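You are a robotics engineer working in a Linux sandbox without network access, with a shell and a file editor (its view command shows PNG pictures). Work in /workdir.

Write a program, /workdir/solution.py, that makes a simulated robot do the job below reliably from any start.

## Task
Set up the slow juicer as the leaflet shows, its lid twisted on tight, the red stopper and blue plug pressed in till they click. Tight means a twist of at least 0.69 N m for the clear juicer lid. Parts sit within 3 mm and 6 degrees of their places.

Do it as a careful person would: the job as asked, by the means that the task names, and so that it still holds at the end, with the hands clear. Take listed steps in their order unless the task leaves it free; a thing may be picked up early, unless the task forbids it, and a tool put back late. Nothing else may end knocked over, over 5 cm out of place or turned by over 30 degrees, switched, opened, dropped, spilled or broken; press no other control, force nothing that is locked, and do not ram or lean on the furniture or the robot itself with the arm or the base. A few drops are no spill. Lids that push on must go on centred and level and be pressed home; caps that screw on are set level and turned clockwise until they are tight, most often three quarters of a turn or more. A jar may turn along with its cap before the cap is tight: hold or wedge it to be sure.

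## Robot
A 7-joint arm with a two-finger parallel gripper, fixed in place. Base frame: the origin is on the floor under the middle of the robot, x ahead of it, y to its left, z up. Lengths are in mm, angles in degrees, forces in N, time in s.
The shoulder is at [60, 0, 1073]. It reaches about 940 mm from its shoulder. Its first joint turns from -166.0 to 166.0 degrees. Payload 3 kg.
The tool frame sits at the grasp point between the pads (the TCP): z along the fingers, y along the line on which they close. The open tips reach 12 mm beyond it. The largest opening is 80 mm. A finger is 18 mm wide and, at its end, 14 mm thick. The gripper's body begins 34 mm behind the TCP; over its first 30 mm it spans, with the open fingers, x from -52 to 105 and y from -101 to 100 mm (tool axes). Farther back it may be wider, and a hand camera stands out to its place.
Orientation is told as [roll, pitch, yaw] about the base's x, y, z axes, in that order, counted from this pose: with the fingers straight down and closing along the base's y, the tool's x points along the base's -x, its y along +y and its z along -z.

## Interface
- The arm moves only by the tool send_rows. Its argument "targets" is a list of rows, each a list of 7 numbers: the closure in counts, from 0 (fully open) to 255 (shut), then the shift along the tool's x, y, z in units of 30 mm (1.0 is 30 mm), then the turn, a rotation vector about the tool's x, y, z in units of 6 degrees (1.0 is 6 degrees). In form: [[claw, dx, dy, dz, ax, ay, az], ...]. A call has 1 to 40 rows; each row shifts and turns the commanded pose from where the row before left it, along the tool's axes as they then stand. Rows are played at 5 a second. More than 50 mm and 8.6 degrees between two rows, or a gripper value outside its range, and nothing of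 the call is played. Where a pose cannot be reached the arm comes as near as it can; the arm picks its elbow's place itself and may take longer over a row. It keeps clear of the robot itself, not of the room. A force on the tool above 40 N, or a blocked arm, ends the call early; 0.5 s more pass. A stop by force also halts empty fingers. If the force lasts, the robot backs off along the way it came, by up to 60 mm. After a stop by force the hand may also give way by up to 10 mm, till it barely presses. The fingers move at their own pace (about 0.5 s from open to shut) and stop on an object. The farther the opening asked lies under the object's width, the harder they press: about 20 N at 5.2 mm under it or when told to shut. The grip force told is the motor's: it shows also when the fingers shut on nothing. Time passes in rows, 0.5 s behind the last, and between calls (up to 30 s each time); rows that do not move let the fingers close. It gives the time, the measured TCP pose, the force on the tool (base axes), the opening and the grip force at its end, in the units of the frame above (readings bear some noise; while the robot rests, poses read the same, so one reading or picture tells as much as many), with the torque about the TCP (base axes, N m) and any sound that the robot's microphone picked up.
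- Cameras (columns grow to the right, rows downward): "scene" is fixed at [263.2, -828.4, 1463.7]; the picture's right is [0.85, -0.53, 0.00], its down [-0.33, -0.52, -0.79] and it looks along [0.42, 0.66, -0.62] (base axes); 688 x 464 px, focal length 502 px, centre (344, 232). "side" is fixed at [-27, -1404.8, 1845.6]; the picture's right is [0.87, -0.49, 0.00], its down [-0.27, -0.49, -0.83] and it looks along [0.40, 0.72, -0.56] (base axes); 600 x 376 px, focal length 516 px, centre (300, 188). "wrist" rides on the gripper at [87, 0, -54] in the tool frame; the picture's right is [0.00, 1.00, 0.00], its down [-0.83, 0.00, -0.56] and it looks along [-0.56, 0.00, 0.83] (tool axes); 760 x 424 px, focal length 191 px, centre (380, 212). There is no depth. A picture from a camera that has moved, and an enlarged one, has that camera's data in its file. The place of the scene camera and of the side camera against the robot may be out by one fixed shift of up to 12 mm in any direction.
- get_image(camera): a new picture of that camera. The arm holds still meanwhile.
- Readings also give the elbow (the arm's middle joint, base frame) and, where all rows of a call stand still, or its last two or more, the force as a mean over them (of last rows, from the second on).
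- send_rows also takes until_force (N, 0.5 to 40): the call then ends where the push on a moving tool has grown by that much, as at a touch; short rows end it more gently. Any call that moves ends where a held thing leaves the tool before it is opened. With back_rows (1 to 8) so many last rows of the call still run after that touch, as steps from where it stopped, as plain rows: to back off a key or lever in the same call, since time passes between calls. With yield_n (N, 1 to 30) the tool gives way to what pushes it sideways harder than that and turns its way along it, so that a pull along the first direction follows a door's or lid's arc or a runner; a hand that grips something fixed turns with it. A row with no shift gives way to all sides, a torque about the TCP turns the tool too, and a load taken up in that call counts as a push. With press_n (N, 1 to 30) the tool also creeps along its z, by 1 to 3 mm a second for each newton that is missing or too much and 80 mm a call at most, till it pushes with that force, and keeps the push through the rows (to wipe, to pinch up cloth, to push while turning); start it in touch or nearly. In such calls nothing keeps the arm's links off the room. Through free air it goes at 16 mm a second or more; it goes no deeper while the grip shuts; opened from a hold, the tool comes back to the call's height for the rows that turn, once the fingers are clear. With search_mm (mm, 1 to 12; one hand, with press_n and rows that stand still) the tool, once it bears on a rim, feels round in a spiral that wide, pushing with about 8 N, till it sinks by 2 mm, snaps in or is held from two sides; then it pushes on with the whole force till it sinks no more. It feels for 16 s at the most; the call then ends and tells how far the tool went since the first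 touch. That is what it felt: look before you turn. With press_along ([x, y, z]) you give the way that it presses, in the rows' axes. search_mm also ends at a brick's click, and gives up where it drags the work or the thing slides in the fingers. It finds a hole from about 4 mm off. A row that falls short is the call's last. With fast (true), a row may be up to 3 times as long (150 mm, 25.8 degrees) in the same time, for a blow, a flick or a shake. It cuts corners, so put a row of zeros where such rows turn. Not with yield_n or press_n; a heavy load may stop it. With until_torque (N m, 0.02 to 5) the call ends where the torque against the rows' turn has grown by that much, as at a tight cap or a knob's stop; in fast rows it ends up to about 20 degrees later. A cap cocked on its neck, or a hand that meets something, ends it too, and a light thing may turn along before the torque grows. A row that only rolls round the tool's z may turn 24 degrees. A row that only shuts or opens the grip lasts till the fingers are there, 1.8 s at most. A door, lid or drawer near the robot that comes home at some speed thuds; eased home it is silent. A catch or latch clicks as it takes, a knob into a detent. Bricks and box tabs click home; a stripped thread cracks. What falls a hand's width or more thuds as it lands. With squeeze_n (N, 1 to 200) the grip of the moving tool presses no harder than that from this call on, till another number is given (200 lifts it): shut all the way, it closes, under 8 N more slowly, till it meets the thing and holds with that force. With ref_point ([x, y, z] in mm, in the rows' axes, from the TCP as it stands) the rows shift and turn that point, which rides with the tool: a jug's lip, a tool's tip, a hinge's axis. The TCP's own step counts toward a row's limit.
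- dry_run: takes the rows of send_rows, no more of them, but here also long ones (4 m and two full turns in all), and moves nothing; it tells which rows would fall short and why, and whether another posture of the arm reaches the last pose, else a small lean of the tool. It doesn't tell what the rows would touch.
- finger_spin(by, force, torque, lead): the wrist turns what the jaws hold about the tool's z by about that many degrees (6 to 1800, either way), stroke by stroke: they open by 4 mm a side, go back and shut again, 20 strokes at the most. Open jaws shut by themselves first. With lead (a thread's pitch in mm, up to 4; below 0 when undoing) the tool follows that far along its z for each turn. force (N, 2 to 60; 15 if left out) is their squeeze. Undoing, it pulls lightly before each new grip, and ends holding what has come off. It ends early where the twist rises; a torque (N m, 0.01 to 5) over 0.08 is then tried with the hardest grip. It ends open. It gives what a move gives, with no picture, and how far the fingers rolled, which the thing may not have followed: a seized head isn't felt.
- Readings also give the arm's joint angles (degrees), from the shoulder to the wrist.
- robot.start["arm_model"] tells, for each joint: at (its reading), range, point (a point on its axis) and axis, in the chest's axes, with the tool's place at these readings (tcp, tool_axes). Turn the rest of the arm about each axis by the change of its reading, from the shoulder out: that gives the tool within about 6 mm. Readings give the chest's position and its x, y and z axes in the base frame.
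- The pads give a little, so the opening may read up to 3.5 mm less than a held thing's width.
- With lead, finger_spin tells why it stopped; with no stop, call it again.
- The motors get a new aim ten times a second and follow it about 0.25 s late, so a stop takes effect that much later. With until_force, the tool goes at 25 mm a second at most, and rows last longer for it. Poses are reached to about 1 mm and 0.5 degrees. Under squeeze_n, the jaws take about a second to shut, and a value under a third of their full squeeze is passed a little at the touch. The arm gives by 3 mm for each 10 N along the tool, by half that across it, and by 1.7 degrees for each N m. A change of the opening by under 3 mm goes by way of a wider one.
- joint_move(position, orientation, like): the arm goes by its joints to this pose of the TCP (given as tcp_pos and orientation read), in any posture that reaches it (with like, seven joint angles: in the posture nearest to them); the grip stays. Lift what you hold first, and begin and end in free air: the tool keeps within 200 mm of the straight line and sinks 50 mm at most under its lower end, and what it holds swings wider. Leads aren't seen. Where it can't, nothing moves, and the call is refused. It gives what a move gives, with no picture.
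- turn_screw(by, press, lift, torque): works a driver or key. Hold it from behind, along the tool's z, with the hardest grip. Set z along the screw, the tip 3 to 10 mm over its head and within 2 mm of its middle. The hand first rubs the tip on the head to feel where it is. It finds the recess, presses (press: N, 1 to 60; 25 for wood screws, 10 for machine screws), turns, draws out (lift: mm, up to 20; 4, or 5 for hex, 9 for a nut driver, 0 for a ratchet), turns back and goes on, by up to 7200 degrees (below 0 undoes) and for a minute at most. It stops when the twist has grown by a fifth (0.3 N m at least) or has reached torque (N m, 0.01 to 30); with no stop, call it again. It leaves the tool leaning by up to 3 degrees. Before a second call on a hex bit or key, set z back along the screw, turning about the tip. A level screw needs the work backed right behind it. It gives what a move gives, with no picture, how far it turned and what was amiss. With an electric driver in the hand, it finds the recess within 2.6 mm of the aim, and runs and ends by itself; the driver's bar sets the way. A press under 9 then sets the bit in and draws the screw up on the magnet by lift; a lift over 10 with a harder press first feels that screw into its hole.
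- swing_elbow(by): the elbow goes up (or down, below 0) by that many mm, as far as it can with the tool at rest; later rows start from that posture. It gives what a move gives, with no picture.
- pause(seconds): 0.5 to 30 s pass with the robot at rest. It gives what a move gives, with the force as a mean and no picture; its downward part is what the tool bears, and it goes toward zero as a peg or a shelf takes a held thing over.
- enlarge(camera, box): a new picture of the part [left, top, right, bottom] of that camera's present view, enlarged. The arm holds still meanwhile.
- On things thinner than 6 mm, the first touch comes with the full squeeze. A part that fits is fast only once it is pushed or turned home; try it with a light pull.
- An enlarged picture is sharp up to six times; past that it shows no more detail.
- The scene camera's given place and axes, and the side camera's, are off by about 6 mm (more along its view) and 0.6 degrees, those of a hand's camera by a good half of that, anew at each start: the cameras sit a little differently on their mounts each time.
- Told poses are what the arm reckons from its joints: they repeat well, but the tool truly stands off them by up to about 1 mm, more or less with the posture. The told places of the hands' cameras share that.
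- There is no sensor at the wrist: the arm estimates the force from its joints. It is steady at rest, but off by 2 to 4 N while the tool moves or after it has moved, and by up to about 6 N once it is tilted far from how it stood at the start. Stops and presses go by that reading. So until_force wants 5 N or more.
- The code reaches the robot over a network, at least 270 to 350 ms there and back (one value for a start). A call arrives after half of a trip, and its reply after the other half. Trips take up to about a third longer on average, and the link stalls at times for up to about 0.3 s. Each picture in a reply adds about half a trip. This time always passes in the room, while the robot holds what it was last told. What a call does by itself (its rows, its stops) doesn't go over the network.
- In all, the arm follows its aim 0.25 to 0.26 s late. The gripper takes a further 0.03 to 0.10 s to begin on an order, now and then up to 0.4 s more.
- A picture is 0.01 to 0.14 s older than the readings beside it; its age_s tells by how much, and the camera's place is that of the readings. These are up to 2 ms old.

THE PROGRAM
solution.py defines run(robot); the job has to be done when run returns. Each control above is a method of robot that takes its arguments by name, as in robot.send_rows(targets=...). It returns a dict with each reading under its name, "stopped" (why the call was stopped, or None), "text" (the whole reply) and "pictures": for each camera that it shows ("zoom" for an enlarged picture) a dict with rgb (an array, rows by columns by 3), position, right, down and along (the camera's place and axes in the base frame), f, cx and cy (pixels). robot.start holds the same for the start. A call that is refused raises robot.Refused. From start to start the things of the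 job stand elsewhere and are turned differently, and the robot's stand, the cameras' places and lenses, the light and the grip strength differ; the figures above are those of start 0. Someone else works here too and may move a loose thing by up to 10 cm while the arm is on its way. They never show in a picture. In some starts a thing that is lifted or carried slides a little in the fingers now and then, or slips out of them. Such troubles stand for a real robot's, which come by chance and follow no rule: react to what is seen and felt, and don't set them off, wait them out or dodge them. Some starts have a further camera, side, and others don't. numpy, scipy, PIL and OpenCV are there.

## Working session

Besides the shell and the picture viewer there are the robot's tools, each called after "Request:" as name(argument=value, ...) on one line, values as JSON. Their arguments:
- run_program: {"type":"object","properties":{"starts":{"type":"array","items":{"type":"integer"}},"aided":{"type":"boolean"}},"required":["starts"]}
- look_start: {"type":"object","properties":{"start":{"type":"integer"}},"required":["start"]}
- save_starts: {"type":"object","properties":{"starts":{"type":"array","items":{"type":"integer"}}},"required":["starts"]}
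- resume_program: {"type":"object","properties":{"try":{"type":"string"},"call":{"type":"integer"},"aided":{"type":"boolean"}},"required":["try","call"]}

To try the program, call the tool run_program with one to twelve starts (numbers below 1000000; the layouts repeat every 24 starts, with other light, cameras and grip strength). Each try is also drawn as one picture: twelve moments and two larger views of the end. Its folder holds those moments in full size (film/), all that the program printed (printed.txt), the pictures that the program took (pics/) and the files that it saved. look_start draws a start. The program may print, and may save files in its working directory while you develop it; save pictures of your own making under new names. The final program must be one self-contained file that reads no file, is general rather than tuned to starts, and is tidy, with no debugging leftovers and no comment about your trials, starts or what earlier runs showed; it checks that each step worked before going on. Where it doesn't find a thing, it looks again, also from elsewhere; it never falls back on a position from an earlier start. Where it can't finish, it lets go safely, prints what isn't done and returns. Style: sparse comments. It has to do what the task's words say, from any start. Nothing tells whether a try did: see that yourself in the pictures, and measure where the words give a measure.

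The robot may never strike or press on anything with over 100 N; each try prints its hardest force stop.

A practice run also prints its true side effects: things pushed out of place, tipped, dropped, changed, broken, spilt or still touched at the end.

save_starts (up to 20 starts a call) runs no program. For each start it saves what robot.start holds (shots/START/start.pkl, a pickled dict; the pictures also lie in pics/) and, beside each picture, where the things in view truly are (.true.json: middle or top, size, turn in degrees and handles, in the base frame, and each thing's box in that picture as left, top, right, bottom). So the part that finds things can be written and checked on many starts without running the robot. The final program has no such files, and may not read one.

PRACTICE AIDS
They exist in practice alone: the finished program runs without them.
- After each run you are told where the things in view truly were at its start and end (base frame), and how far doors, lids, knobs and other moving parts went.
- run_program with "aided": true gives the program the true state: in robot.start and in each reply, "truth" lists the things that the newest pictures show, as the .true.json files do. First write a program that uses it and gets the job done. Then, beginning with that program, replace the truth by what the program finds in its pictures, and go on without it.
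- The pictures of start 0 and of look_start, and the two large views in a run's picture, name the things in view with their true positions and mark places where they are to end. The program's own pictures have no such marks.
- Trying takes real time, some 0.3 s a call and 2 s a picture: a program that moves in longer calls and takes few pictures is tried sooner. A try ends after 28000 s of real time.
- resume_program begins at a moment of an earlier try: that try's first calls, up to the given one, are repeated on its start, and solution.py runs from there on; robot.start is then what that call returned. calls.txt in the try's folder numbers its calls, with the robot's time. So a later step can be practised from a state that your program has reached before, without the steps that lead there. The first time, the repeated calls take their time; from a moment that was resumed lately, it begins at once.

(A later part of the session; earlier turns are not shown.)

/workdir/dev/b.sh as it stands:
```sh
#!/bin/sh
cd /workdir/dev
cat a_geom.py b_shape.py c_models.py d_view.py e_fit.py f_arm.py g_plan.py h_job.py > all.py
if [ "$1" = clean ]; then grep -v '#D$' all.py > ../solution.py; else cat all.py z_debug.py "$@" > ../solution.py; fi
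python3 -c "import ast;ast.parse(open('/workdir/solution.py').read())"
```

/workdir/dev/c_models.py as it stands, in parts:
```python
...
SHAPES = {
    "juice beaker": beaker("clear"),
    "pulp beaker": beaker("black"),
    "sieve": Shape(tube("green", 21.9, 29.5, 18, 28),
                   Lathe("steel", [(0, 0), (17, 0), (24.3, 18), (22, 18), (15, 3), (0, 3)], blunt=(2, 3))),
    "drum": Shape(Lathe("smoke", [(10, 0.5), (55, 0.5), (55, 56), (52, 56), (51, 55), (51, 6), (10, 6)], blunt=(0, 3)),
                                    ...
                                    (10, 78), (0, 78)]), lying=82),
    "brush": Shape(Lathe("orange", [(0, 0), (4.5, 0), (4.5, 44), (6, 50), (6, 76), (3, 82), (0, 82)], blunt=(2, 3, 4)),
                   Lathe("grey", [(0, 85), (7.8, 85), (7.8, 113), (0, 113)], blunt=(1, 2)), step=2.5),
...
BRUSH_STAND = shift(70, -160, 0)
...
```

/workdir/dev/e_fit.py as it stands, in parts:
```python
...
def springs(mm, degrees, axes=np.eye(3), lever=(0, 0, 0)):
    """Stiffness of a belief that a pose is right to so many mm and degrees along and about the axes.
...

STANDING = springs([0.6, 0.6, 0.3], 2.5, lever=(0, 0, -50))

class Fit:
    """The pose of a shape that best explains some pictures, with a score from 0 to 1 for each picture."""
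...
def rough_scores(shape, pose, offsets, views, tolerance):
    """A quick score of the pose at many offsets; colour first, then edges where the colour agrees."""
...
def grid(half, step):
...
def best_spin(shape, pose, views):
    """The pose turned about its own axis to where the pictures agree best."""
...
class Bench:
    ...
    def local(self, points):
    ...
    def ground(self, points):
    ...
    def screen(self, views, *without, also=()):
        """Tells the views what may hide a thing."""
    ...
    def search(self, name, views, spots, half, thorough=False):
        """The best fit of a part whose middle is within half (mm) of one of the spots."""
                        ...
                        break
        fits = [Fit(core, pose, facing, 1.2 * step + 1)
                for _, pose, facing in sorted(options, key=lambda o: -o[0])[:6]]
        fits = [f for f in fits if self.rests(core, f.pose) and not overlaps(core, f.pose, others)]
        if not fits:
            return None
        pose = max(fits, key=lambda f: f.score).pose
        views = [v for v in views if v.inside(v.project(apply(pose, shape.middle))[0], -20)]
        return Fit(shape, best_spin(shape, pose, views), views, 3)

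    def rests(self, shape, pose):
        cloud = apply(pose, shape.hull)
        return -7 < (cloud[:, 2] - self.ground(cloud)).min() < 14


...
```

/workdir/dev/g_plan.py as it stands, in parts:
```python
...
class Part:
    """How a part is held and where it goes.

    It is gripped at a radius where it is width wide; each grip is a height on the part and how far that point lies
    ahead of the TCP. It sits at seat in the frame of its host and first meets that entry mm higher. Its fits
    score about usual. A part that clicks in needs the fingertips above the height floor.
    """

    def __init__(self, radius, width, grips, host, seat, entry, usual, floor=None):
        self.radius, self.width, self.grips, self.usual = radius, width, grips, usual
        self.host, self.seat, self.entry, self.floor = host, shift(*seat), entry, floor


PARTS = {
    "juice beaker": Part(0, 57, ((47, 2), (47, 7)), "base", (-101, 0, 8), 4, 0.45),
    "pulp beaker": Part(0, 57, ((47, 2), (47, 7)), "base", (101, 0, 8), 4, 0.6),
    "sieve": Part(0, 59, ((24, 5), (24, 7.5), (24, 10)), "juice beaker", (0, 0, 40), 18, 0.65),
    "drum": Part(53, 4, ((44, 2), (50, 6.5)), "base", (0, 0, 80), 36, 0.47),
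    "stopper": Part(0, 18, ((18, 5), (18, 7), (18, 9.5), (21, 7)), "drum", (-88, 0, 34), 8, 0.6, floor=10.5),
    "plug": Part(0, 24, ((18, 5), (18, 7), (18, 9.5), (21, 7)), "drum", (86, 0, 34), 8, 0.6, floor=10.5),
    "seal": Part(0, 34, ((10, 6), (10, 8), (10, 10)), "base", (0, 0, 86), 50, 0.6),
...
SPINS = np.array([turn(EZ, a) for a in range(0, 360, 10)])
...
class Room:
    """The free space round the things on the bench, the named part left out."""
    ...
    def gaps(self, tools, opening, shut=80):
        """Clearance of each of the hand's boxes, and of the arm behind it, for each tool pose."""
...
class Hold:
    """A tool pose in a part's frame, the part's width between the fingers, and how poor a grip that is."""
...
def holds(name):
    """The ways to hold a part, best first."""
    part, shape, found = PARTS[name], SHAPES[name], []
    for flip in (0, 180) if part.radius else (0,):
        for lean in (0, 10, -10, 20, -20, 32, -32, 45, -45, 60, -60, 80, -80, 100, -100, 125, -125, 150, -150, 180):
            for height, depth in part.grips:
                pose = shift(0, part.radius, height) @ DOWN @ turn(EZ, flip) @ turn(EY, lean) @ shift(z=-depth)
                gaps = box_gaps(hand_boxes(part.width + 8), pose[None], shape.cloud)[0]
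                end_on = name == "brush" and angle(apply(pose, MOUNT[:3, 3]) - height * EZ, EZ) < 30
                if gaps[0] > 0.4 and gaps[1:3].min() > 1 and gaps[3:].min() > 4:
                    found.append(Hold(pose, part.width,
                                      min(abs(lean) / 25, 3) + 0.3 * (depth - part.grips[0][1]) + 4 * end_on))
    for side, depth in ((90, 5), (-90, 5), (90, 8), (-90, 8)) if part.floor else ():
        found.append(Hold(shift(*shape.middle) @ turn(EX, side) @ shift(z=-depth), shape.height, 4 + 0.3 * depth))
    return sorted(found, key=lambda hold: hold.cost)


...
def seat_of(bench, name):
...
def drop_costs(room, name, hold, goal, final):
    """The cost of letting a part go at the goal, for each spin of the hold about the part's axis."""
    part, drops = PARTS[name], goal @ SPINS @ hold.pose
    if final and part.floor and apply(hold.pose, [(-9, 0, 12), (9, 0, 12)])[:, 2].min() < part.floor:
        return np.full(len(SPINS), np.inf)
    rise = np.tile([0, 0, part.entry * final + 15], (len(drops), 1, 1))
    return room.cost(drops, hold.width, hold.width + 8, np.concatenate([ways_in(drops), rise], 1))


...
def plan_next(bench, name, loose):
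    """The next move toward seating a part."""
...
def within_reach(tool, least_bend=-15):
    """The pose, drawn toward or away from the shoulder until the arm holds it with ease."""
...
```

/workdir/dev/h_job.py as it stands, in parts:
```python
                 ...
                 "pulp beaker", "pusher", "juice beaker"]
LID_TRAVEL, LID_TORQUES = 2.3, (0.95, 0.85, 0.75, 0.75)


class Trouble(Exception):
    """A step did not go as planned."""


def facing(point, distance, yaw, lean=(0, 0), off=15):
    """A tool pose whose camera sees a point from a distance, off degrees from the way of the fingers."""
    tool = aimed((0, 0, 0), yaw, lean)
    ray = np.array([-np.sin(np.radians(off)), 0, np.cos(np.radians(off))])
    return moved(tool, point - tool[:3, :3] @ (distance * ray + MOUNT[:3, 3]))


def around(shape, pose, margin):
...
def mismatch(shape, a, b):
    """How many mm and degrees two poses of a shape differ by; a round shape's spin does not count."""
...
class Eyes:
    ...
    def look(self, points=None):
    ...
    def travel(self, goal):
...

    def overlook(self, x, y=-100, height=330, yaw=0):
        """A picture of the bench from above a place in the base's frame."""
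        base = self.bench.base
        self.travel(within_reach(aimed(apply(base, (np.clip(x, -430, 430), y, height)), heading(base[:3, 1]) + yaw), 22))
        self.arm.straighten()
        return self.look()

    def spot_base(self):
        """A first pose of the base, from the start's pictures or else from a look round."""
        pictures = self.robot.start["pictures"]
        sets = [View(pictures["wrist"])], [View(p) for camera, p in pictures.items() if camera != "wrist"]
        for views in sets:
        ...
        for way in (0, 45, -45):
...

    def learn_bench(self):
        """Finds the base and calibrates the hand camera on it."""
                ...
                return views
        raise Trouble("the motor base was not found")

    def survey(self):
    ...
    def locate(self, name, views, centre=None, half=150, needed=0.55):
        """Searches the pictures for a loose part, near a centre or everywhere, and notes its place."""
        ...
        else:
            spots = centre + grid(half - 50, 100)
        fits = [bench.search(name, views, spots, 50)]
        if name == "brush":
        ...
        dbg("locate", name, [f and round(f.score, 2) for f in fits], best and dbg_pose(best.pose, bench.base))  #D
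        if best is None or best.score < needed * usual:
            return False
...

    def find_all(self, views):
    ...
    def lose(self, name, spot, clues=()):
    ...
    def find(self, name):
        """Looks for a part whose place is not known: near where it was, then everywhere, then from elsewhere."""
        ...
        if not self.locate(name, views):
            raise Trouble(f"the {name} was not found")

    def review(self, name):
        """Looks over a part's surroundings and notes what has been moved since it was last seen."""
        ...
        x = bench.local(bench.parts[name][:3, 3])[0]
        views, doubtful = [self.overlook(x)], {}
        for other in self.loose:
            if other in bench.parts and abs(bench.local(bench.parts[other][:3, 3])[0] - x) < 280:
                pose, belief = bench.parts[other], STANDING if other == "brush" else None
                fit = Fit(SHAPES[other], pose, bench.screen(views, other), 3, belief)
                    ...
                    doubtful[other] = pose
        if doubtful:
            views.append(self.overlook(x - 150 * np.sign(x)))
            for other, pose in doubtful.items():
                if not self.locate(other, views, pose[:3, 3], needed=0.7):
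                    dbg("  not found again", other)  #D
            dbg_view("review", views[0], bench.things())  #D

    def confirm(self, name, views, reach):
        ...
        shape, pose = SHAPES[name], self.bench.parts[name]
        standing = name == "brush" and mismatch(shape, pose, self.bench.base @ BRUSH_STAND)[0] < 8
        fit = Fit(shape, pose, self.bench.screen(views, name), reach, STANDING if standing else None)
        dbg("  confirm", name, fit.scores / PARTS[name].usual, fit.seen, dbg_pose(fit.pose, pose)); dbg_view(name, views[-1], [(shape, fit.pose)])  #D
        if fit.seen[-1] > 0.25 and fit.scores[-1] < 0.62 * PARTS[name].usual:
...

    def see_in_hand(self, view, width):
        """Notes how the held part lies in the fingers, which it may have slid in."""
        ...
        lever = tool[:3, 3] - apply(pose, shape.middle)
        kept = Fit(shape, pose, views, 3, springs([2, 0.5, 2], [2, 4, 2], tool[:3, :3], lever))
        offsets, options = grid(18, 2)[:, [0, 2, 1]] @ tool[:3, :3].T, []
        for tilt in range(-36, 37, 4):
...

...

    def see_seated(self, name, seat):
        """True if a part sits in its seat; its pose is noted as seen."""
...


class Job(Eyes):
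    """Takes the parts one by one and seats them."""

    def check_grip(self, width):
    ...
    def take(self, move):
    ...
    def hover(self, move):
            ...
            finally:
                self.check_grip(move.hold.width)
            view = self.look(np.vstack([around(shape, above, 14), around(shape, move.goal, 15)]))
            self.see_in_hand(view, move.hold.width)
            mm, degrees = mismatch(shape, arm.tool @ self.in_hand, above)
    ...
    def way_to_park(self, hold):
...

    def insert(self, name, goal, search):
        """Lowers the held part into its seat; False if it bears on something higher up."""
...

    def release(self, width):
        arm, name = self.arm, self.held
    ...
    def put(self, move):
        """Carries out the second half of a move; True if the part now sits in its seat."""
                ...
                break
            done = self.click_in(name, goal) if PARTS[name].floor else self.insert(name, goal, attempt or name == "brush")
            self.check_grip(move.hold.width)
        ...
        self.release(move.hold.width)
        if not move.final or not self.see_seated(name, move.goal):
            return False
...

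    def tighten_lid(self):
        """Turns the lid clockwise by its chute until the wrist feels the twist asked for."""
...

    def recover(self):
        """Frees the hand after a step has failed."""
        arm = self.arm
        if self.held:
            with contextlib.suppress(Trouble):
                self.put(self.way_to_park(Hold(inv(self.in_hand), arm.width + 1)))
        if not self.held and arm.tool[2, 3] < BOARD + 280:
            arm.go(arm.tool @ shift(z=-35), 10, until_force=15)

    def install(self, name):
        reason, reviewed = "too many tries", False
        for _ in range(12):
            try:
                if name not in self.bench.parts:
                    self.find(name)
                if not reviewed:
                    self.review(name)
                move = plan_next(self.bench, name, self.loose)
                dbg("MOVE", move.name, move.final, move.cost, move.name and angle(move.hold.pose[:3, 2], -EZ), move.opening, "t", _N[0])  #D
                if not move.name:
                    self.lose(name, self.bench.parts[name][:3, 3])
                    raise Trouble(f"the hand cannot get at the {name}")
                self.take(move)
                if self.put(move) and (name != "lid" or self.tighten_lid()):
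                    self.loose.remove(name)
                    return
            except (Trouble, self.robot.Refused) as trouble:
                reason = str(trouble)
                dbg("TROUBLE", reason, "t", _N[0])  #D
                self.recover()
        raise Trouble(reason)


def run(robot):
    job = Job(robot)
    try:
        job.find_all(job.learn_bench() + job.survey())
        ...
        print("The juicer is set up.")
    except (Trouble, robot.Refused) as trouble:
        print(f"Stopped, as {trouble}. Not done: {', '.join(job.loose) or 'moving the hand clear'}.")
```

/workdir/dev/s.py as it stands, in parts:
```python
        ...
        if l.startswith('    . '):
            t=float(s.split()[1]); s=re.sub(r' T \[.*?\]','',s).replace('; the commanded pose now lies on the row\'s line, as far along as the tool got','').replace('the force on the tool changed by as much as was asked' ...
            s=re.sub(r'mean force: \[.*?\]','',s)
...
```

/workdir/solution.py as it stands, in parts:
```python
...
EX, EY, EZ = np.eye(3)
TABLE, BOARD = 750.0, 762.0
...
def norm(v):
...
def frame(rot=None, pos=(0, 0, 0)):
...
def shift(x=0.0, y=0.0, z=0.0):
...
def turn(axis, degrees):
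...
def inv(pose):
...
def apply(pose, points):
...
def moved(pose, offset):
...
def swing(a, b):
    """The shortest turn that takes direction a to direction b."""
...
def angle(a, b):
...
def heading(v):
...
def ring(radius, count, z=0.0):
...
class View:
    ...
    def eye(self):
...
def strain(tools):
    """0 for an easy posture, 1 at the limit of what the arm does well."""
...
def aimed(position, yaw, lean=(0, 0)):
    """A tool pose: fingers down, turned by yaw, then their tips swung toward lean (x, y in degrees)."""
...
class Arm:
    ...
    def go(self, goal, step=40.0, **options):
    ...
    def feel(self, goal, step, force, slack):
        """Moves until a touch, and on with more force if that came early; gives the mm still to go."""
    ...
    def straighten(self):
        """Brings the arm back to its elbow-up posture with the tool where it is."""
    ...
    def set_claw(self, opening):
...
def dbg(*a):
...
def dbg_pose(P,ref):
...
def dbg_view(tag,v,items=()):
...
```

```bash
cd /workdir/dev && cp h_job.py h_job.v2 && python3 - <<'E'
def sub(f,pairs):
    s=open(f).read()
    for a,b in pairs:
        assert s.count(a)==1,(f,s.count(a),a)
        s=s.replace(a,b)
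    open(f,'w').write(s)
sub('c_models.py',[('[(0, 0), (4.5, 0), (4.5, 44), (6, 50), (6, 76), (3, 82), (0, 82)], blunt=(2, 3, 4)),',
 '[(0, 0), (3.6, 0), (4.5, 1), (4.5, 44), (6, 50), (6, 76), (3, 82), (0, 82)],\n                         blunt=(2, 3, 4, 5)),')])
sub('e_fit.py',[('STANDING = springs([0.6, 0.6, 0.3], 2.5, lever=(0, 0, -50))','RESTING = springs([2, 2, 0.3], [0.6, 0.6, 4])'),
('''    def rests(self, shape, pose):''','''    def settle(self, shape, fit, views):
        """The fit stood upright on the board or the table, if it is nearly so and the pictures agree."""
        middle, axis = apply(fit.pose, shape.middle), fit.pose[:3, 2]
        foot = np.r_[middle[:2], self.ground(middle)]
        if angle(axis, EZ) > 9 or abs(middle[2] - shape.height / 2 - foot[2]) > 8:
            return fit
        ray = middle - views[-1].eye
        foot += ray * [1, 1, 0] * np.clip((foot[2] + shape.height / 2 - middle[2]) / min(ray[2], -1), -0.05, 0.05)
        upright = Fit(shape, frame((swing(axis, EZ) @ fit.pose)[:3, :3], foot), views, 3, RESTING)
        return upright if upright.score > 0.88 * fit.score else fit

    def rests(self, shape, pose):'''),
('return Fit(shape, best_spin(shape, pose, views), views, 3)','return self.settle(shape, Fit(shape, best_spin(shape, pose, views), views, 3), views)')])
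sub('g_plan.py',[('''score about usual. A part that clicks in needs the fingertips above the height floor.''','''score about usual.'''),
('usual, floor=None):','usual, clicks=False):'),
('self.host, self.seat, self.entry, self.floor = host, shift(*seat), entry, floor','self.host, self.seat, self.entry, self.clicks = host, shift(*seat), entry, clicks'),
('(-88, 0, 34), 8, 0.6, floor=10.5)','(-88, 0, 34), 8, 0.6, clicks=True)'),('(86, 0, 34), 8, 0.6, floor=10.5)','(86, 0, 34), 8, 0.6, clicks=True)'),
('if part.floor else ():','if part.clicks else ():'),
('''    if final and part.floor and apply(hold.pose, [(-9, 0, 12), (9, 0, 12)])[:, 2].min() < part.floor:
        return np.full(len(SPINS), np.inf)
''','''    if final and part.clicks and apply(hold.pose, [(-9, 0, 12), (9, 0, 12)])[:, 2].min() < 8:
        return np.full(len(SPINS), np.inf)
''')])
s=open('h_job.py').read()
def between(a,b,new):
    global s
    i=s.index(a); j=s.index(b,i); s=s[:i]+new+s[j:]
between('LID_TRAVEL','def facing','''LID_TRAVEL, LID_TORQUES = 2.3, (0.95, 0.85, 0.75, 0.75)
PROBES = ((0, 0), (2.5, 0), (-2.5, 0), (0, 2.5), (0, -2.5), (5, 0), (-5, 0))


class Trouble(Exception):
    """A step did not go as planned and may be tried again."""


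class Stuck(Exception):
    """The job cannot go on."""


''')
between('    def overlook(','    def spot_base','''    def overlook(self, x, y=-100, height=330, yaw=0, points=None):
        """A picture of the bench from above a place in the base's frame."""
        base = self.bench.base
        self.travel(within_reach(aimed(apply(base, (np.clip(x, -430, 430), y, height)), heading(base[:3, 1]) + yaw), 22))
        self.arm.straighten()
        return self.look(points)

''')
s=s.replace('raise Trouble("the motor base was not found")','raise Stuck("the motor base was not found")')
between('        fits = [bench.search(name, views, spots, 50)]','        if best is None or best.score < needed','''        known = bench.parts.get(name, bench.base @ BRUSH_STAND if name == "brush" else None)
        kept = None if known is None else Fit(shape, known, bench.screen(views, name), 3, RESTING)
        fits = [kept, bench.search(name, views, spots, 50)]
        if max((f.score for f in fits if f), default=0) < 0.8 * usual:
            fits.append(bench.search(name, views, spots, 50, thorough=True))
        best = max((f for f in fits if f), default=None,
                   key=lambda f: f.score * (1.25 if f is kept else 1 if f.pose[2, 2] > 0.7 else 0.8))
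        dbg("locate", name, [f and round(f.score, 2) for f in fits], best and dbg_pose(best.pose, bench.base))  #D
''')
s=s.replace('raise Trouble(f"the {name} was not found")','raise Stuck(f"the {name} was not found")')
between('                pose, belief = bench.parts[other], STANDING','        if doubtful:','''                fit = Fit(SHAPES[other], bench.parts[other], bench.screen(views, other), 3, RESTING)
                dbg("    check", other, fit.score / PARTS[other].usual, fit.seen[0])  #D
                if fit.seen[0] > 0.6 and fit.score < 0.55 * PARTS[other].usual:
                    doubtful.append(other)
''')
s=s.replace('views, doubtful = [self.overlook(x)], {}','views, doubtful = [self.overlook(x)], []')
between('            for other, pose in doubtful.items():','            dbg_view("review"','''            for other in doubtful:
                self.locate(other, views, bench.parts[other][:3, 3], needed=0.7)
''')
between('        standing = name == "brush"','        dbg("  confirm"','''        standing = name == "brush" and pose[2, 2] > 0.95
        fit = Fit(shape, pose, self.bench.screen(views, name), reach, RESTING if standing else None)
        fit = self.bench.settle(shape, fit, views)
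''')
s=s.replace('def see_in_hand(self, view, width):','def see_in_hand(self, view):').replace('self.see_in_hand(view, move.hold.width)','self.see_in_hand(view)')
s=s.replace('''        kept = Fit(shape, pose, views, 3, springs([2, 0.5, 2], [2, 4, 2], tool[:3, :3], lever))
''','''        firm = springs([2, 0.5, 2], [2, 4, 2], tool[:3, :3], lever)
        kept = Fit(shape, pose, views, 3, springs([0.6, 0.6, 3], 0.7, lever=lever) if self.held == "brush" else firm)
''')
between('    def see_seated(','class Job','''    def fit_near(self, name, seat, views):
        """The best fit of a part that may also be perched over its seat."""
        shape, options = SHAPES[name], []
        fit = Fit(shape, seat, views, 3, springs(5, 5))
        offsets = np.vstack([grid(8, 4) + z * EZ for z in range(0, PARTS[name].entry + 6, 3)])
        for lean in [np.eye(4)] + [turn(axis, tilt) for axis in ring(1, 8) for tilt in (8, 18)]:
            scores = rough_scores(shape, seat @ lean, offsets, views, 2.0)
            options.append((scores.max(), moved(seat @ lean, offsets[scores.argmax()])))
        other = max((Fit(shape, pose, views, 4) for _, pose in sorted(options, key=lambda o: -o[0])[:4]),
                    key=lambda f: f.score)
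        return other if other.score > 1.15 * fit.score else fit

    def see_seated(self, name, seat, slack=0):
        """True if a part sits in its seat, looking also from elsewhere if in doubt; its pose is noted as seen."""
        shape, bench, usual = SHAPES[name], self.bench, PARTS[name].usual
        views = bench.screen([self.look(around(shape, seat, 14))], name)
        fit = Fit(shape, seat, views, 3, springs(5, 5))
        mm, degrees = mismatch(shape, fit.pose, seat)
        dbg("  seated", name, fit.score / usual, fit.seen, dbg_pose(fit.pose, seat)); dbg_view(name + " seated", views[0], [(shape, fit.pose)])  #D
        if mm > 2.2 + slack or degrees > 3.5 + slack or fit.score < 0.75 * usual or name == "brush":
            views.append(self.overlook(1.6 * bench.local(seat[:3, 3])[0], points=around(shape, seat, 25)))
            fit = self.fit_near(name, seat, bench.screen(views, name))
            mm, degrees = mismatch(shape, fit.pose, seat)
            dbg("  seated again", name, fit.scores / usual, dbg_pose(fit.pose, seat)); dbg_view(name + " again", views[1], [(shape, fit.pose)])  #D
        if fit.seen.max() > 0.25 and fit.score < 0.45 * usual:
            self.lose(name, seat[:3, 3], views)
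            return False
        if mm > 3.2 + slack or degrees > 5.5 + 2 * slack:
            bench.parts[name] = fit.pose
            return False
        spin = heading((inv(seat) @ fit.pose)[:3, 0]) if shape.period else 0
        bench.parts[name] = moved(seat, (fit.pose - seat)[:3, 3] * [1, 1, 0]) @ turn(EZ, spin)
        return True


''')
between('    def insert(','    def release(','''    def insert(self, name, goal, probes):
        """Lowers the held part into its seat, trying to the sides if it bears on something higher up."""
        arm, slack = self.arm, 8 if name == "brush" else 2.2
        across = turn(EZ, heading(arm.tool[:3, 1]) - 90)[:3, :2]
        for probe in probes:
            end = moved(goal @ inv(self.in_hand), across @ probe)
            over = moved(end, (PARTS[name].entry + 5) * EZ)
            arm.go(moved(arm.tool, max(over[2, 3] - arm.tool[2, 3], 0) * EZ), 10)
            arm.go(over, 10)
            left = arm.feel(moved(end, -4 * EZ), 2, 7, slack + 3.6) - 4
            dbg("  down", probe, dbg_pose(arm.tool @ self.in_hand, goal))  #D
            if left < slack or arm.width < 1.2:
                return True
        return False

    def set_in(self, goal):
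        """Stands a stopper in its socket, short of the click: a push that far out would tip the drum."""
        end = goal @ inv(self.in_hand)
        self.arm.heard = ""
        self.arm.go(moved(end, 14 * EZ), 5)
        self.arm.go(moved(end, 4 * EZ), 1.5, until_force=10)
        dbg("  set in", dbg_pose(self.arm.tool @ self.in_hand, goal))  #D
        return self.arm.tool[2, 3] < end[2, 3] + 9

    def press_home(self, name):
        """Presses a stopper in with one fingertip while the other keeps the drum from tipping."""
        arm, bench = self.arm, self.bench
        top, pairs = apply(seat_of(bench, name), SHAPES[name].height * EZ), []
        for way in (-70, 70):
            rim = apply(bench.parts["drum"] @ turn(EZ, heading(PARTS[name].seat[:3, 3]) + way), (53, 0, 58))
            pairs += [(aimed((top + rim) / 2 + 12 * EZ, heading(rim - top) + flip), norm(rim - top) - 14)
                      for flip in (-90, 90)]
        room = Room(bench, name)
        end, opening = min(pairs, key=lambda p: strain(p[0]) - room.gaps(p[0][None], p[1])[0, 3:].min() / 20)
        arm.set_claw(opening)
        self.travel(moved(end, 25 * EZ))
        for force in (17, 26):
            if "snap" not in arm.heard:
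                arm.go(moved(end, 9 * EZ), 8)
                arm.go(moved(end, -(force / 4) * EZ), 1, until_force=force)
                home = arm.tool[2, 3] < end[2, 3] + 0.5
                dbg("  click", force, arm.heard, arm.tool[2, 3] - end[2, 3], arm.force)  #D
                arm.go(moved(end, 9 * EZ), 3)
        arm.go(moved(end, 40 * EZ), 15)
        self.see_seated("drum", bench.parts["drum"])
        bench.parts[name] = seat_of(bench, name)
        return "snap" in arm.heard or home and self.see_seated(name, bench.parts[name])

''')
between('            done = self.click_in','            self.check_grip(move.hold.width)\n            if done','''            probes = PROBES if attempt or name == "brush" else PROBES[:1]
            done = self.set_in(goal) if PARTS[name].clicks else self.insert(name, goal, probes)
''')
between('        if not move.final or not self.see_seated','    def tighten_lid','''        if move.final and PARTS[name].clicks:
            standing = "snap" in arm.heard or self.see_seated(name, moved(move.goal, 4 * EZ), slack=3)
            return standing and self.press_home(name)
        return move.final and self.see_seated(name, move.goal)

''')
between('    def recover(','def run(','''    def recover(self):
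        """Frees the hand after a step has failed."""
        arm = self.arm
        with contextlib.suppress(Trouble, self.robot.Refused):
            if self.held:
                self.put(self.way_to_park(Hold(inv(self.in_hand), arm.width + 1)))
        if self.held:
            arm.feel(moved(arm.tool, (TABLE - arm.tool[2, 3]) * EZ), 5, 7, 1)
            self.release(arm.width)
        elif arm.tool[2, 3] < BOARD + 280:
            arm.go(arm.tool @ shift(z=-35), 10, until_force=15)

    def install(self, name):
        reason = f"the {name} does not go into its place"
        for _ in range(12):
            try:
                if name not in self.bench.parts:
                    self.find(name)
                self.review(name)
                move = plan_next(self.bench, name, self.loose)
                dbg("MOVE", move.name, move.final, move.cost, move.name and angle(move.hold.pose[:3, 2], -EZ), move.opening, "t", _N[0])  #D
                if not move.name:
                    self.lose(name, self.bench.parts[name][:3, 3])
                    raise Trouble(f"the hand cannot get at the {name}")
                self.take(move)
                if self.put(move) and (name != "lid" or self.tighten_lid()):
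                    self.loose.remove(name)
                    return
            except (Trouble, self.robot.Refused) as trouble:
                reason = str(trouble)
                dbg("TROUBLE", reason, "t", _N[0])  #D
                self.recover()
        raise Stuck(reason)


''')
s=s.replace('''    except (Trouble, robot.Refused) as trouble:
        print(f"Stopped''','''    except (Stuck, Trouble, robot.Refused) as trouble:
        print(f"Stopped''')
open('h_job.py','w').write(s)
E
grep -n STANDING *.py | grep -v '^all\|^t[0-9]' ; ./b.sh && python3 -m pyflakes ../solution.py 2>/dev/null | head
```

```text
(no output)
```

```bash
cd /workdir/dev && cat > ed.py <<'E'
def sub(f,*pairs):
    s=open('/workdir/dev/'+f).read()
    for a,b in pairs:
        assert s.count(a)==1,(f,s.count(a),a)
        s=s.replace(a,b)
    open('/workdir/dev/'+f,'w').write(s)
def span(f,a,b,new):
    s=open('/workdir/dev/'+f).read(); assert s.count(a)==1,(s.count(a),a)
    i=s.index(a); j=s.index(b,i) if b else len(s); open('/workdir/dev/'+f,'w').write(s[:i]+new+s[j:])
E
python3 - <<'E'
from ed import *
span('h_job.py','        self.see_seated("drum", bench.parts["drum"])','    def release(','''        bench.parts[name] = seat
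        if not self.see_seated("drum", seat_of(bench, "drum")):
            self.loose.insert(0, "drum")
        return "snap" in arm.heard or home and self.see_seated(name, seat)

''')
sub('h_job.py',('''        arm, bench = self.arm, self.bench
        top, pairs = apply(seat_of(bench, name), SHAPES[name].height * EZ), []''','''        arm, bench, seat = self.arm, self.bench, seat_of(self.bench, name)
        top, pairs, home = apply(seat, SHAPES[name].height * EZ), [], False'''))
span('h_job.py','    def install(',None,'''    def work_on(self, name):
        """Makes one move toward seating a part; True once it is seated."""
        if name not in self.bench.parts:
            self.find(name)
        self.review(name)
        move = plan_next(self.bench, name, self.loose)
        dbg("MOVE", move.name, move.final, move.cost, move.name and angle(move.hold.pose[:3, 2], -EZ), move.opening, "t", _N[0])  #D
        if not move.name:
            self.lose(name, self.bench.parts[name][:3, 3])
            raise Trouble(f"the hand cannot get at the {name}")
        self.take(move)
        return self.put(move) and (name != "lid" or self.tighten_lid())

    def set_up(self):
        self.find_all(self.learn_bench() + self.survey())
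        tries = dict.fromkeys(PARTS, 0)
        while self.loose:
            name = self.loose[0]
            tries[name] += 1
            if tries[name] > 12:
                raise Stuck(f"the {name} could not be put in its place")
            try:
                if self.work_on(name):
                    self.loose.remove(name)
            except (Trouble, self.robot.Refused) as trouble:
                print(f"Trying again, as {trouble}.")
                dbg("TROUBLE", trouble, "t", _N[0])  #D
                self.recover()
        self.overlook(0)


def run(robot):
    job = Job(robot)
    try:
        job.set_up()
        print("The juicer is set up.")
    except (Stuck, Trouble, robot.Refused) as trouble:
        print(f"Stopped, as {trouble}. Not done: {', '.join(job.loose) or 'moving the hand clear'}.")
''')
E
./b.sh
```

```text
(no output)
```

Request:
run_program(starts=[1,2,4])

```text
start 1: the program ran to its end; ended at 3086 s after 1216 calls; force stops 0; side effects: none; picture: runs/018_start1/film.png
truly, at the start (base frame, mm): clear juice beaker middle [134.0, 365.0, 787.0], turned -120.0 degrees; black pulp beaker middle [523.0, 165.0, 779.0], turned -134.0 degrees; green froth sieve middle [373.0, 302.0, 776.0], turned 166.0 degrees; clear juicing drum middle [91.0, 863.0, 790.0], turned -64.0 degrees; yellow shaft seal middle [112.0, 474.0, 768.0], turned 102.0 degrees; white wiper frame middle [-144.0, 752.0, 794.0], turned 39.0 degrees; gold strainer basket middle [-4.0, 644.0, 800.0], turned -45.0 degrees; brown auger middle [257.0, 284.0, 805.0], turned 153.0 degrees; red hopper middle [555.0, 299.0, 783.0], turned 172.0 degrees; black pusher middle [395.0, 205.0, 801.0], turned -152.0 degrees; orange cleaning brush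 middle [197.0, 423.0, 818.0], turned -45.0 degrees; clear juicer lid middle [443.0, 445.0, 810.0], turned -45.0 degrees; red spout stopper middle [383.0, 595.0, 774.0], turned 120.0 degrees; blue pulp plug middle [311.0, 673.0, 774.0], turned -47.0 degrees
truly, at the end (base frame, mm): clear juice beaker middle [189.0, 658.0, 799.0], turned -52.0 degrees; black pulp beaker middle [333.0, 514.0, 799.0], turned -175.0 degrees; green froth sieve middle [189.0, 658.0, 824.0], turned -74.0 degrees; clear juicing drum middle [260.0, 586.0, 870.0], turned -45.0 degrees; yellow shaft seal middle [261.0, 586.0, 854.0], turned 121.0 degrees; white wiper frame middle [260.0, 585.0, 880.0], turned -46.0 degrees; gold strainer basket middle [261.0, 585.0, 886.0], turned 56.0 degrees; brown auger middle [-52.0, 670.0, 805.0], turned 124.0 degrees; red hopper middle [555.0, 299.0, 783.0], turned 172.0 degrees; black pusher middle [395.0, 205.0, 801.0], turned -152.0 degrees; orange cleaning brush middle [197.0, 423.0, 818.0], turned -45.0 degrees; clear juicer lid middle [443.0, 446.0, 810.0], turned -45.0 degrees; blue pulp plug middle [322.0, 526.0, 889.0], turned -108.0 degrees; beige prep board middle [218.0, 543.0, 767.0], turned -45.0 degrees; juicer motor base middle [260.0, 586.0, 820.0], turned -45.0 degrees
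Stopped, as the auger could not be put in its place. Not done: auger, lid, hopper, pusher, brush.

start 2: the program ran to its end; ended at 708 s after 331 calls; force stops 0; side effects: none; picture: runs/018_start2/film.png
truly, at the start (base frame, mm): clear juice beaker middle [419.0, 279.0, 791.0], turned -19.0 degrees; black pulp beaker middle [786.0, -119.0, 779.0], turned -30.0 degrees; green froth sieve middle [691.0, -76.0, 776.0], turned -7.0 degrees; clear juicing drum middle [472.0, 644.0, 786.0], turned 159.0 degrees; yellow shaft seal middle [174.0, 404.0, 763.0], turned 71.0 degrees; white wiper frame middle [223.0, 572.0, 794.0], turned -75.0 degrees; gold strainer basket middle [334.0, 421.0, 800.0], turned -24.0 degrees; brown auger middle [614.0, -12.0, 805.0], turned -139.0 degrees; red hopper middle [847.0, 91.0, 783.0], turned -45.0 degrees; black pusher middle [895.0, 0.0, 789.0], turned 48.0 degrees; orange cleaning brush middle [515.0, 175.0, 818.0], turned -45.0 degrees; clear juicer lid middle [756.0, 179.0, 810.0], turned -145.0 degrees; red spout stopper middle [753.0, 32.0, 774.0], turned -149.0 degrees; blue pulp plug middle [666.0, 445.0, 762.0], turned 149.0 degrees; juicer motor base middle [578.0, 338.0, 820.0], turned -45.0 degrees; beige prep board middle [536.0, 296.0, 767.0], turned -45.0 degrees
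truly, at the end (base frame, mm): clear juice beaker middle [507.0, 410.0, 799.0], turned 52.0 degrees; black pulp beaker middle [650.0, 267.0, 799.0], turned -40.0 degrees; green froth sieve middle [508.0, 411.0, 824.0], turned -17.0 degrees; clear juicing drum middle [577.0, 339.0, 870.0], turned -47.0 degrees; yellow shaft seal middle [578.0, 338.0, 854.0], turned 125.0 degrees; white wiper frame middle [578.0, 338.0, 880.0], turned -46.0 degrees; gold strainer basket middle [578.0, 337.0, 886.0], turned 165.0 degrees; brown auger middle [579.0, 338.0, 903.0], turned -110.0 degrees; red hopper middle [578.0, 338.0, 991.0], turned 24.0 degrees; black pusher middle [579.0, 339.0, 989.0], turned 159.0 degrees; orange cleaning brush middle [588.0, 251.0, 826.0], turned -95.0 degrees; clear juicer lid middle [578.0, 338.0, 936.0], turned 24.0 degrees; red spout stopper middle [517.0, 402.0, 888.0], turned -60.0 degrees; blue pulp plug middle [637.0, 276.0, 889.0], turned -84.0 degrees; juicer motor base middle [578.0, 338.0, 820.0], turned -45.0 degrees; beige prep board middle [536.0, 296.0, 767.0], turned -45.0 degrees
Trying again, as the fingers did not close well on the seal.
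The juicer is set up.

start 4: the program ran to its end; ended at 1110 s after 507 calls; force stops 6, the hardest at 43 N; side effects: none; picture: runs/018_start4/film.png
truly, at the start (base frame, mm): clear juice beaker middle [211.0, 356.0, 786.0], turned 54.0 degrees; black pulp beaker middle [779.0, -69.0, 779.0], turned -151.0 degrees; green froth sieve middle [535.0, 70.0, 776.0], turned 100.0 degrees; clear juicing drum middle [316.0, 689.0, 790.0], turned -98.0 degrees; yellow shaft seal middle [396.0, 354.0, 768.0], turned -21.0 degrees; white wiper frame middle [131.0, 538.0, 794.0], turned 114.0 degrees; gold strainer basket middle [296.0, 452.0, 800.0], turned 48.0 degrees; brown auger middle [543.0, 191.0, 805.0], turned 30.0 degrees; red hopper middle [851.0, 96.0, 783.0], turned 105.0 degrees; black pusher middle [704.0, 55.0, 801.0], turned -166.0 degrees; orange cleaning brush middle [479.0, 211.0, 818.0], turned -45.0 degrees; clear juicer lid middle [725.0, 233.0, 810.0], turned -45.0 degrees; red spout stopper middle [293.0, 349.0, 774.0], turned 76.0 degrees; blue pulp plug middle [472.0, 125.0, 774.0], turned 90.0 degrees; juicer motor base middle [543.0, 373.0, 820.0], turned -45.0 degrees; beige prep board middle [501.0, 331.0, 767.0], turned -45.0 degrees
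truly, at the end (base frame, mm): clear juice beaker middle [472.0, 446.0, 799.0], turned 54.0 degrees; black pulp beaker middle [615.0, 302.0, 799.0], turned 169.0 degrees; green froth sieve middle [472.0, 446.0, 824.0], turned 20.0 degrees; clear juicing drum middle [542.0, 374.0, 870.0], turned -47.0 degrees; yellow shaft seal middle [543.0, 373.0, 854.0], turned 166.0 degrees; white wiper frame middle [544.0, 373.0, 880.0], turned -47.0 degrees; gold strainer basket middle [544.0, 373.0, 886.0], turned -133.0 degrees; brown auger middle [543.0, 373.0, 903.0], turned -38.0 degrees; red hopper middle [543.0, 373.0, 991.0], turned 75.0 degrees; black pusher middle [543.0, 373.0, 989.0], turned 135.0 degrees; orange cleaning brush middle [560.0, 284.0, 811.0], turned -72.0 degrees; clear juicer lid middle [542.0, 374.0, 936.0], turned -137.0 degrees; red spout stopper middle [483.0, 438.0, 888.0], turned -135.0 degrees; blue pulp plug middle [601.0, 311.0, 889.0], turned 166.0 degrees; juicer motor base middle [543.0, 373.0, 820.0], turned -45.0 degrees; beige prep board middle [501.0, 331.0, 767.0], turned -45.0 degrees
Trying again, as the arm did not get where it was sent.
Trying again, as the arm did not get where it was sent.
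Trying again, as the arm did not get where it was sent.
Trying again, as the arm did not get where it was sent.
Trying again, as the arm did not get where it was sent.
Trying again, as the fingers did not get round the plug.
Trying again, as the brush has shifted.
Trying again, as the hand cannot get at the brush.
Trying again, as the hand cannot get at the brush.
Trying again, as the hand cannot get at the brush.
Trying again, as the hand cannot get at the brush.
Trying again, as the brush has shifted.
Trying again, as the hand cannot get at the brush.
Trying again, as the hand cannot get at the brush.
Trying again, as the hand cannot get at the brush.
Trying again, as the hand cannot get at the brush.
Trying again, as the hand cannot get at the brush.
Stopped, as the brush could not be put in its place. Not done: brush.
```

```bash
cd /workdir; python3 dev/s.py 018
```

```text
018_start1 grip 23.0 [base guess 0.42] juice pulp  sieve drum stopp [click 17 snap -0.4 [-2.8] [locate brush [0.19, 0.21, 0.29] [ 108.3 -258.8 -13.7] t13.4 y135.3] plug [click 17 2.0 [-1.2 -3.3] [click 26 0.4 [-2.7 -4.7] seal wiper strai [locate brush [0.22, 0.09, 0.22] [ 108.3 -258.9 -13.8] t13.3 y135.3] auger auger auger auger auger auger auger auger auger auger auger auger | Stopped, as the auger could not be put in its place. Not done: auger, lid, hopper, pusher, brush.
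018_start2 grip 30.9 [base guess 0.39] juice pulp  sieve drum stopp [click 17 snap -1.0 [-2.1] [locate plug [0.0, None, None] [-13. 138.5 -12. ] t0.1 y0.0] [locate brush [0.28, 0.06, 0.25] [ 70.7 -160.9 0. ] t0.2 y0.0] plug [click 17 1.1 [-1.5 -4.3] [click 26 snap -0.7 [] *seal seal [TROUBLE the fingers did not close well on the seal t 362.5] [locate seal [0.0, 0.58] [-334.5 52.2 -0. ] t0.0 y90.2] seal wiper strai auger lid [twist 0.95 True 102.2 -0.09 snap] hoppe pushe brush [seated again brush [1.1 1.6] [ 3. -0.3 0.3] t0.4 y0.0] | Trying again, as the fingers did not close well on the seal.
The juicer is set up.
018_start4 grip 27.8 [base guess 0.41] juice pulp  [locate brush [0.21, 0.38] [ 64.3 -159.6 -0. ] t0.1 y-0.0] sieve drum [locate brush [0.15, 0.31, 0.45] [ 81.4 -160. -6.9] t5.1 y180.0] stopp [click 17 snap -0.2 [-1.2] [locate brush [0.22, 0.24, 0.38] [105.3 -64.1 0.9] t19.0 y-135.0] plug !266.1 stops so far: 1, the hardest at 40 N / stopped in row 3: the force on the tool passed its limit at 40 N (the readings are from aft [TROUBLE the arm did not get where it was sent t 266.1] plug !278.1 stops so far: 2, the hardest at 40 N / stopped in row 3: the force on the tool passed its limit at 40 N (the readings are from aft [TROUBLE the arm did not get where it was sent t 278.1] plug !290.2 stops so far: 3, the hardest at 40 N / stopped in row 3: the force on the tool passed its limit at 40 N (the readings are from aft [TROUBLE the arm did not get where it was sent t 290.2] plug !302.7 stops so far: 4, the hardest at 40 N / stopped in row 3: the force on the tool passed its limit at 40 N (the readings are from aft [TROUBLE the arm did not get where it was sent t 302.7] plug !314.8 stops so far: 5, the hardest at 40 N / stopped in row 3: the force on the tool passed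 its limit at 40 N (the readings are from aft [TROUBLE the arm did not get where it was sent t 314.8] plug !328.9 stops so far: 6, the hardest at 43 N / stopped in row 1: the force on the tool passed its limit at 43 N (the readings are from aft [TROUBLE the fingers did not get round the plug t 331.7] plug [click 17 2.0 [-0.6 -3.8] [click 26 snap 0.1 [-2.5] [locate brush [0.11, 0.35] [ 92.7 -157.8 -0. ] t14.1 y-0.3] seal wiper strai [locate brush [0.04, 0.33] [ 69.1 -160.2 0.1] t0.4 y0.0] auger auger lid [twist 0.95 True 118.7 -0.05 snap] [locate hopper [0.31, 0.36, 0.37] [413.1 21.6 -0. ] t0.2 y-90.3] hoppe pushe brush [in hand 0.27 0.37 [0.9] tool [-5.3 -0.6 16.8] [-15.4 -2.1 -8.1] t7.9 y-0.1 SLID] [seated again brush [0.6 1.1] [23.1 4.3 5.2] t23.5 y-0.5] brush [TROUBLE the brush has shifted t 974.0] [locate brush [0.14, 0.25, 0.61] [ 90.7 -76.7 2.7] t30.9 y135.6] *None [TROUBLE the hand cannot get at the brush t 983.3] [locate brush [0.06, 0.21, 0.59] [ 90.5 -76.9 5.3] t31.3 y135.7] *None [TROUBLE the hand cannot get at the brush t 998.5] [locate brush [0.05, 0.24, 0.59] [ 91.1 -77.5 5.4] t31.9 y135.7] *None [TROUBLE the hand cannot get at the brush t 1010.5] [locate brush [0.05, 0.24, 0.62] [ 91.4 -77.5 4.8] t31.5 y135.7] *None [TROUBLE the hand cannot get at the brush t 1024.2] [locate brush [0.06, 0.25, 0.6] [ 91.5 -77.9 6.5] t31.5 y135.7] brush [TROUBLE the brush has shifted t 1045.8] [locate brush [0.15, 0.2, 0.58] [ 91.3 -76.7 3.6] t31.0 y135.6] *None [TROUBLE the hand cannot get at the brush t 1058.3] [locate brush [0.06, 0.21, 0.59] [ 91. -76.8 4.6] t31.3 y135.7] *None [TROUBLE the hand cannot get at the brush t 1072.8] [locate brush [0.06, 0.22, 0.57] [ 91.2 -76.9 4.9] t31.6 y135.7] *None [TROUBLE the hand cannot get at the brush t 1084.6] [locate brush [0.05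, 0.21, 0.59] [ 91.3 -77.1 5.3] t31.2 y135.7] *None [TROUBLE the hand cannot get at the brush t 1096.6] [locate brush [0.06, 0.21, 0.59] [ 91.5 -77.7 4.5] t31.7 y135.7] *None [TROUBLE the hand cannot get at the brush t 1108.9] | the hand cannot get at the brush.
Trying again, as the brush has shifted.
Trying again, as the hand cannot get at the brush.
Trying again, as the hand cannot get at the brush.
Trying again, as the hand cannot get at the brush.
Trying again, as the hand cannot get at the brush.
Trying again, as the hand cannot get at the brush.
Stopped, as the brush could not be put in its place. Not done: brush.
```

```bash
cd /workdir && awk '/MOVE auger/{n++} n==1||n==2' runs/018_start1/log.txt | grep -v "travel err" | sed 's/ T \[[^]]*\]//; s/; the commanded pose now.*//; s/the force on the tool changed by as much as was asked/force/' | cut -c1-170 | head -50
```

```text
MOVE auger True 2.01 10.0 42 t 449.6
    . 456.2 p [264.0, 289.2, 925.7] F [-2.7, -0.7, 1.6] w 42.1 0.1 | 
  confirm auger [1.5] [1.] d=[ 1.1  0.2 -0.2] tilt=0.2 yaw=-0.0
  view v046_auger # 60
    . 458.1 p [262.8, 289.4, 884.3] F [-1.1, 0.5, 3.8] w 42.1 0.1 | 
  confirm auger [1.4 1.4] [1. 1.] d=[-0.6 -0.9 -0. ] tilt=0.6 yaw=-0.0
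  view v047_auger # 61
    . 459.7 p [261.6, 287.5, 871.1] F [-1.2, 2.2, 3.0] w 42.1 0.0 | 
    . 461.9 p [257.7, 283.5, 840.7] F [-1.8, 0.2, 2.0] w 42.1 0.2 | 
  grasp err d=[0.1 0.  0.3] tilt=0.3 yaw=-0.0
    . 463.1 p [257.7, 283.5, 841.0] F [0.0, 2.0, 2.8] w 23.7 21.9 | mean force: [-0.87, 1.31, 3.05]
    . 464.6 p [258.1, 283.3, 875.3] F [-2.6, 1.2, 0.4] w 23.7 22.1 | 
    . 468.1 p [259.6, 585.1, 1019.8] F [-1.6, -0.1, 1.3] w 23.7 21.9 | 
  in hand 0.52 0.54 [1.] tool [0.1 0.3 0.1] d=[-0.3 -0.1 -0. ] tilt=0.6 yaw=-0.0 
  host 0.2 [0.1] d=[ 0.2 -0.1  0. ] tilt=0.0 yaw=-0.1
  view v048_auger_hover # 62
    . 470.3 p [259.5, 585.1, 1019.0] F [0.1, 2.7, 0.6] w 23.7 21.8 | mean force: [-0.05, 2.74, 0.61]
    . 471.6 p [260.5, 585.5, 1007.4] F [-1.7, 0.9, 0.7] w 23.7 22.0 | 
    . 478.6 p [259.5, 586.0, 953.8] F [0.2, 2.3, 1.4] w 23.7 22.1 | stopped in row 31: force
    . 480.3 p [259.8, 585.7, 953.8] F [-0.9, 0.5, 2.9] w 23.7 22.2 | stopped in row 5: force
  down (0, 0) d=[-0.6 -1.3 15. ] tilt=0.3 yaw=0.2
    . 483.8 p [259.5, 585.4, 1017.2] F [-1.8, 1.1, -0.5] w 23.7 22.3 | 
    . 485.2 p [261.0, 585.5, 1017.9] F [-2.4, 1.8, -1.2] w 23.7 22.2 | 
  in hand 0.47 0.49 [1.] tool [ 0.8 -0.4  0. ] d=[ 0.4 -0.8  0.1] tilt=0.5 yaw=0.0 
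  host 0.2 [0.1] d=[-0.  -0.2 -0. ] tilt=0.0 yaw=-0.0
  view v049_auger_hover # 63
    . 487.5 p [260.9, 585.4, 1018.0] F [-2.7, 1.1, -1.0] w 23.7 21.8 | mean force: [-2.79, 1.13, -1.05]
    . 488.8 p [260.8, 585.6, 1006.8] F [-0.1, 0.0, 0.4] w 23.7 22.0 | 
    . 495.7 p [260.2, 585.8, 954.0] F [-3.3, -1.4, 1.8] w 23.7 22.1 | stopped in row 31: force
    . 497.6 p [260.3, 585.8, 953.9] F [-0.9, 2.0, 1.8] w 23.7 21.8 | stopped in row 5: force
  down (0, 0) d=[-0.5 -0.2 15.3] tilt=0.3 yaw=0.1
    . 499.6 p [260.0, 586.1, 1007.6] F [-3.3, 0.8, -0.5] w 23.7 21.7 | 
    . 500.6 p [263.6, 585.3, 1007.4] F [-2.5, 1.9, 1.1] w 23.7 22.0 | 
    . 507.5 p [262.9, 585.3, 953.8] F [-0.8, 0.7, 2.8] w 23.7 21.7 | stopped in row 30: force
    . 509.3 p [263.1, 585.4, 953.8] F [-1.4, 1.5, 3.2] w 23.7 21.8 | stopped in row 5: force
  down (2.5, 0) d=[-0.   2.2 15.2] tilt=0.1 yaw=0.1
    . 511.3 p [262.5, 585.5, 1007.4] F [-2.0, 1.2, -0.9] w 23.7 21.9 | 
    . 512.3 p [258.8, 585.5, 1007.8] F [-0.9, -0.5, -1.6] w 23.7 21.6 | 
    . 518.8 p [257.7, 585.6, 957.2] F [-0.7, 3.8, -0.1] w 23.7 21.8 | stopped in row 28: force
    . 520.5 p [257.7, 585.6, 957.2] F [-1.2, 1.4, 1.6] w 23.7 22.3 | stopped in row 4: force
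  down (-2.5, 0) d=[ 0.2 -3.1 18.6] tilt=0.1 yaw=0.1
    . 522.5 p [257.3, 585.0, 1007.2] F [-0.9, 2.9, -1.0] w 23.7 22.2 | 
    . 523.5 p [261.2, 588.2, 1007.8] F [-0.5, 0.4, -1.1] w 23.7 21.6 | 
    . 530.0 p [259.8, 588.4, 957.2] F [0.9, 2.2, 1.6] w 23.7 21.8 | stopped in row 28: force
    . 531.8 p [260.1, 588.5, 957.1] F [-1.7, 0.5, 1.9] w 23.7 21.4 | stopped in row 5: force
  down (0, 2.5) d=[-2.9 -0.9 18.5] tilt=0.1 yaw=0.2
    . 533.8 p [260.5, 588.7, 1007.1] F [-2.1, 1.6, -1.3] w 23.7 21.8 | 
    . 534.8 p [260.5, 583.4, 1007.8] F [-1.3, 2.1, -0.5] w 23.7 22.2 | 
    . 541.7 p [260.0, 583.7, 956.1] F [-0.1, -0.8, 1.1] w 23.7 22.1 | stopped in row 30: force
    . 543.6 p [260.6, 584.2, 954.3] F [0.2, 3.5, 0.9] w 23.7 22.1 | stopped in row 6: force
```

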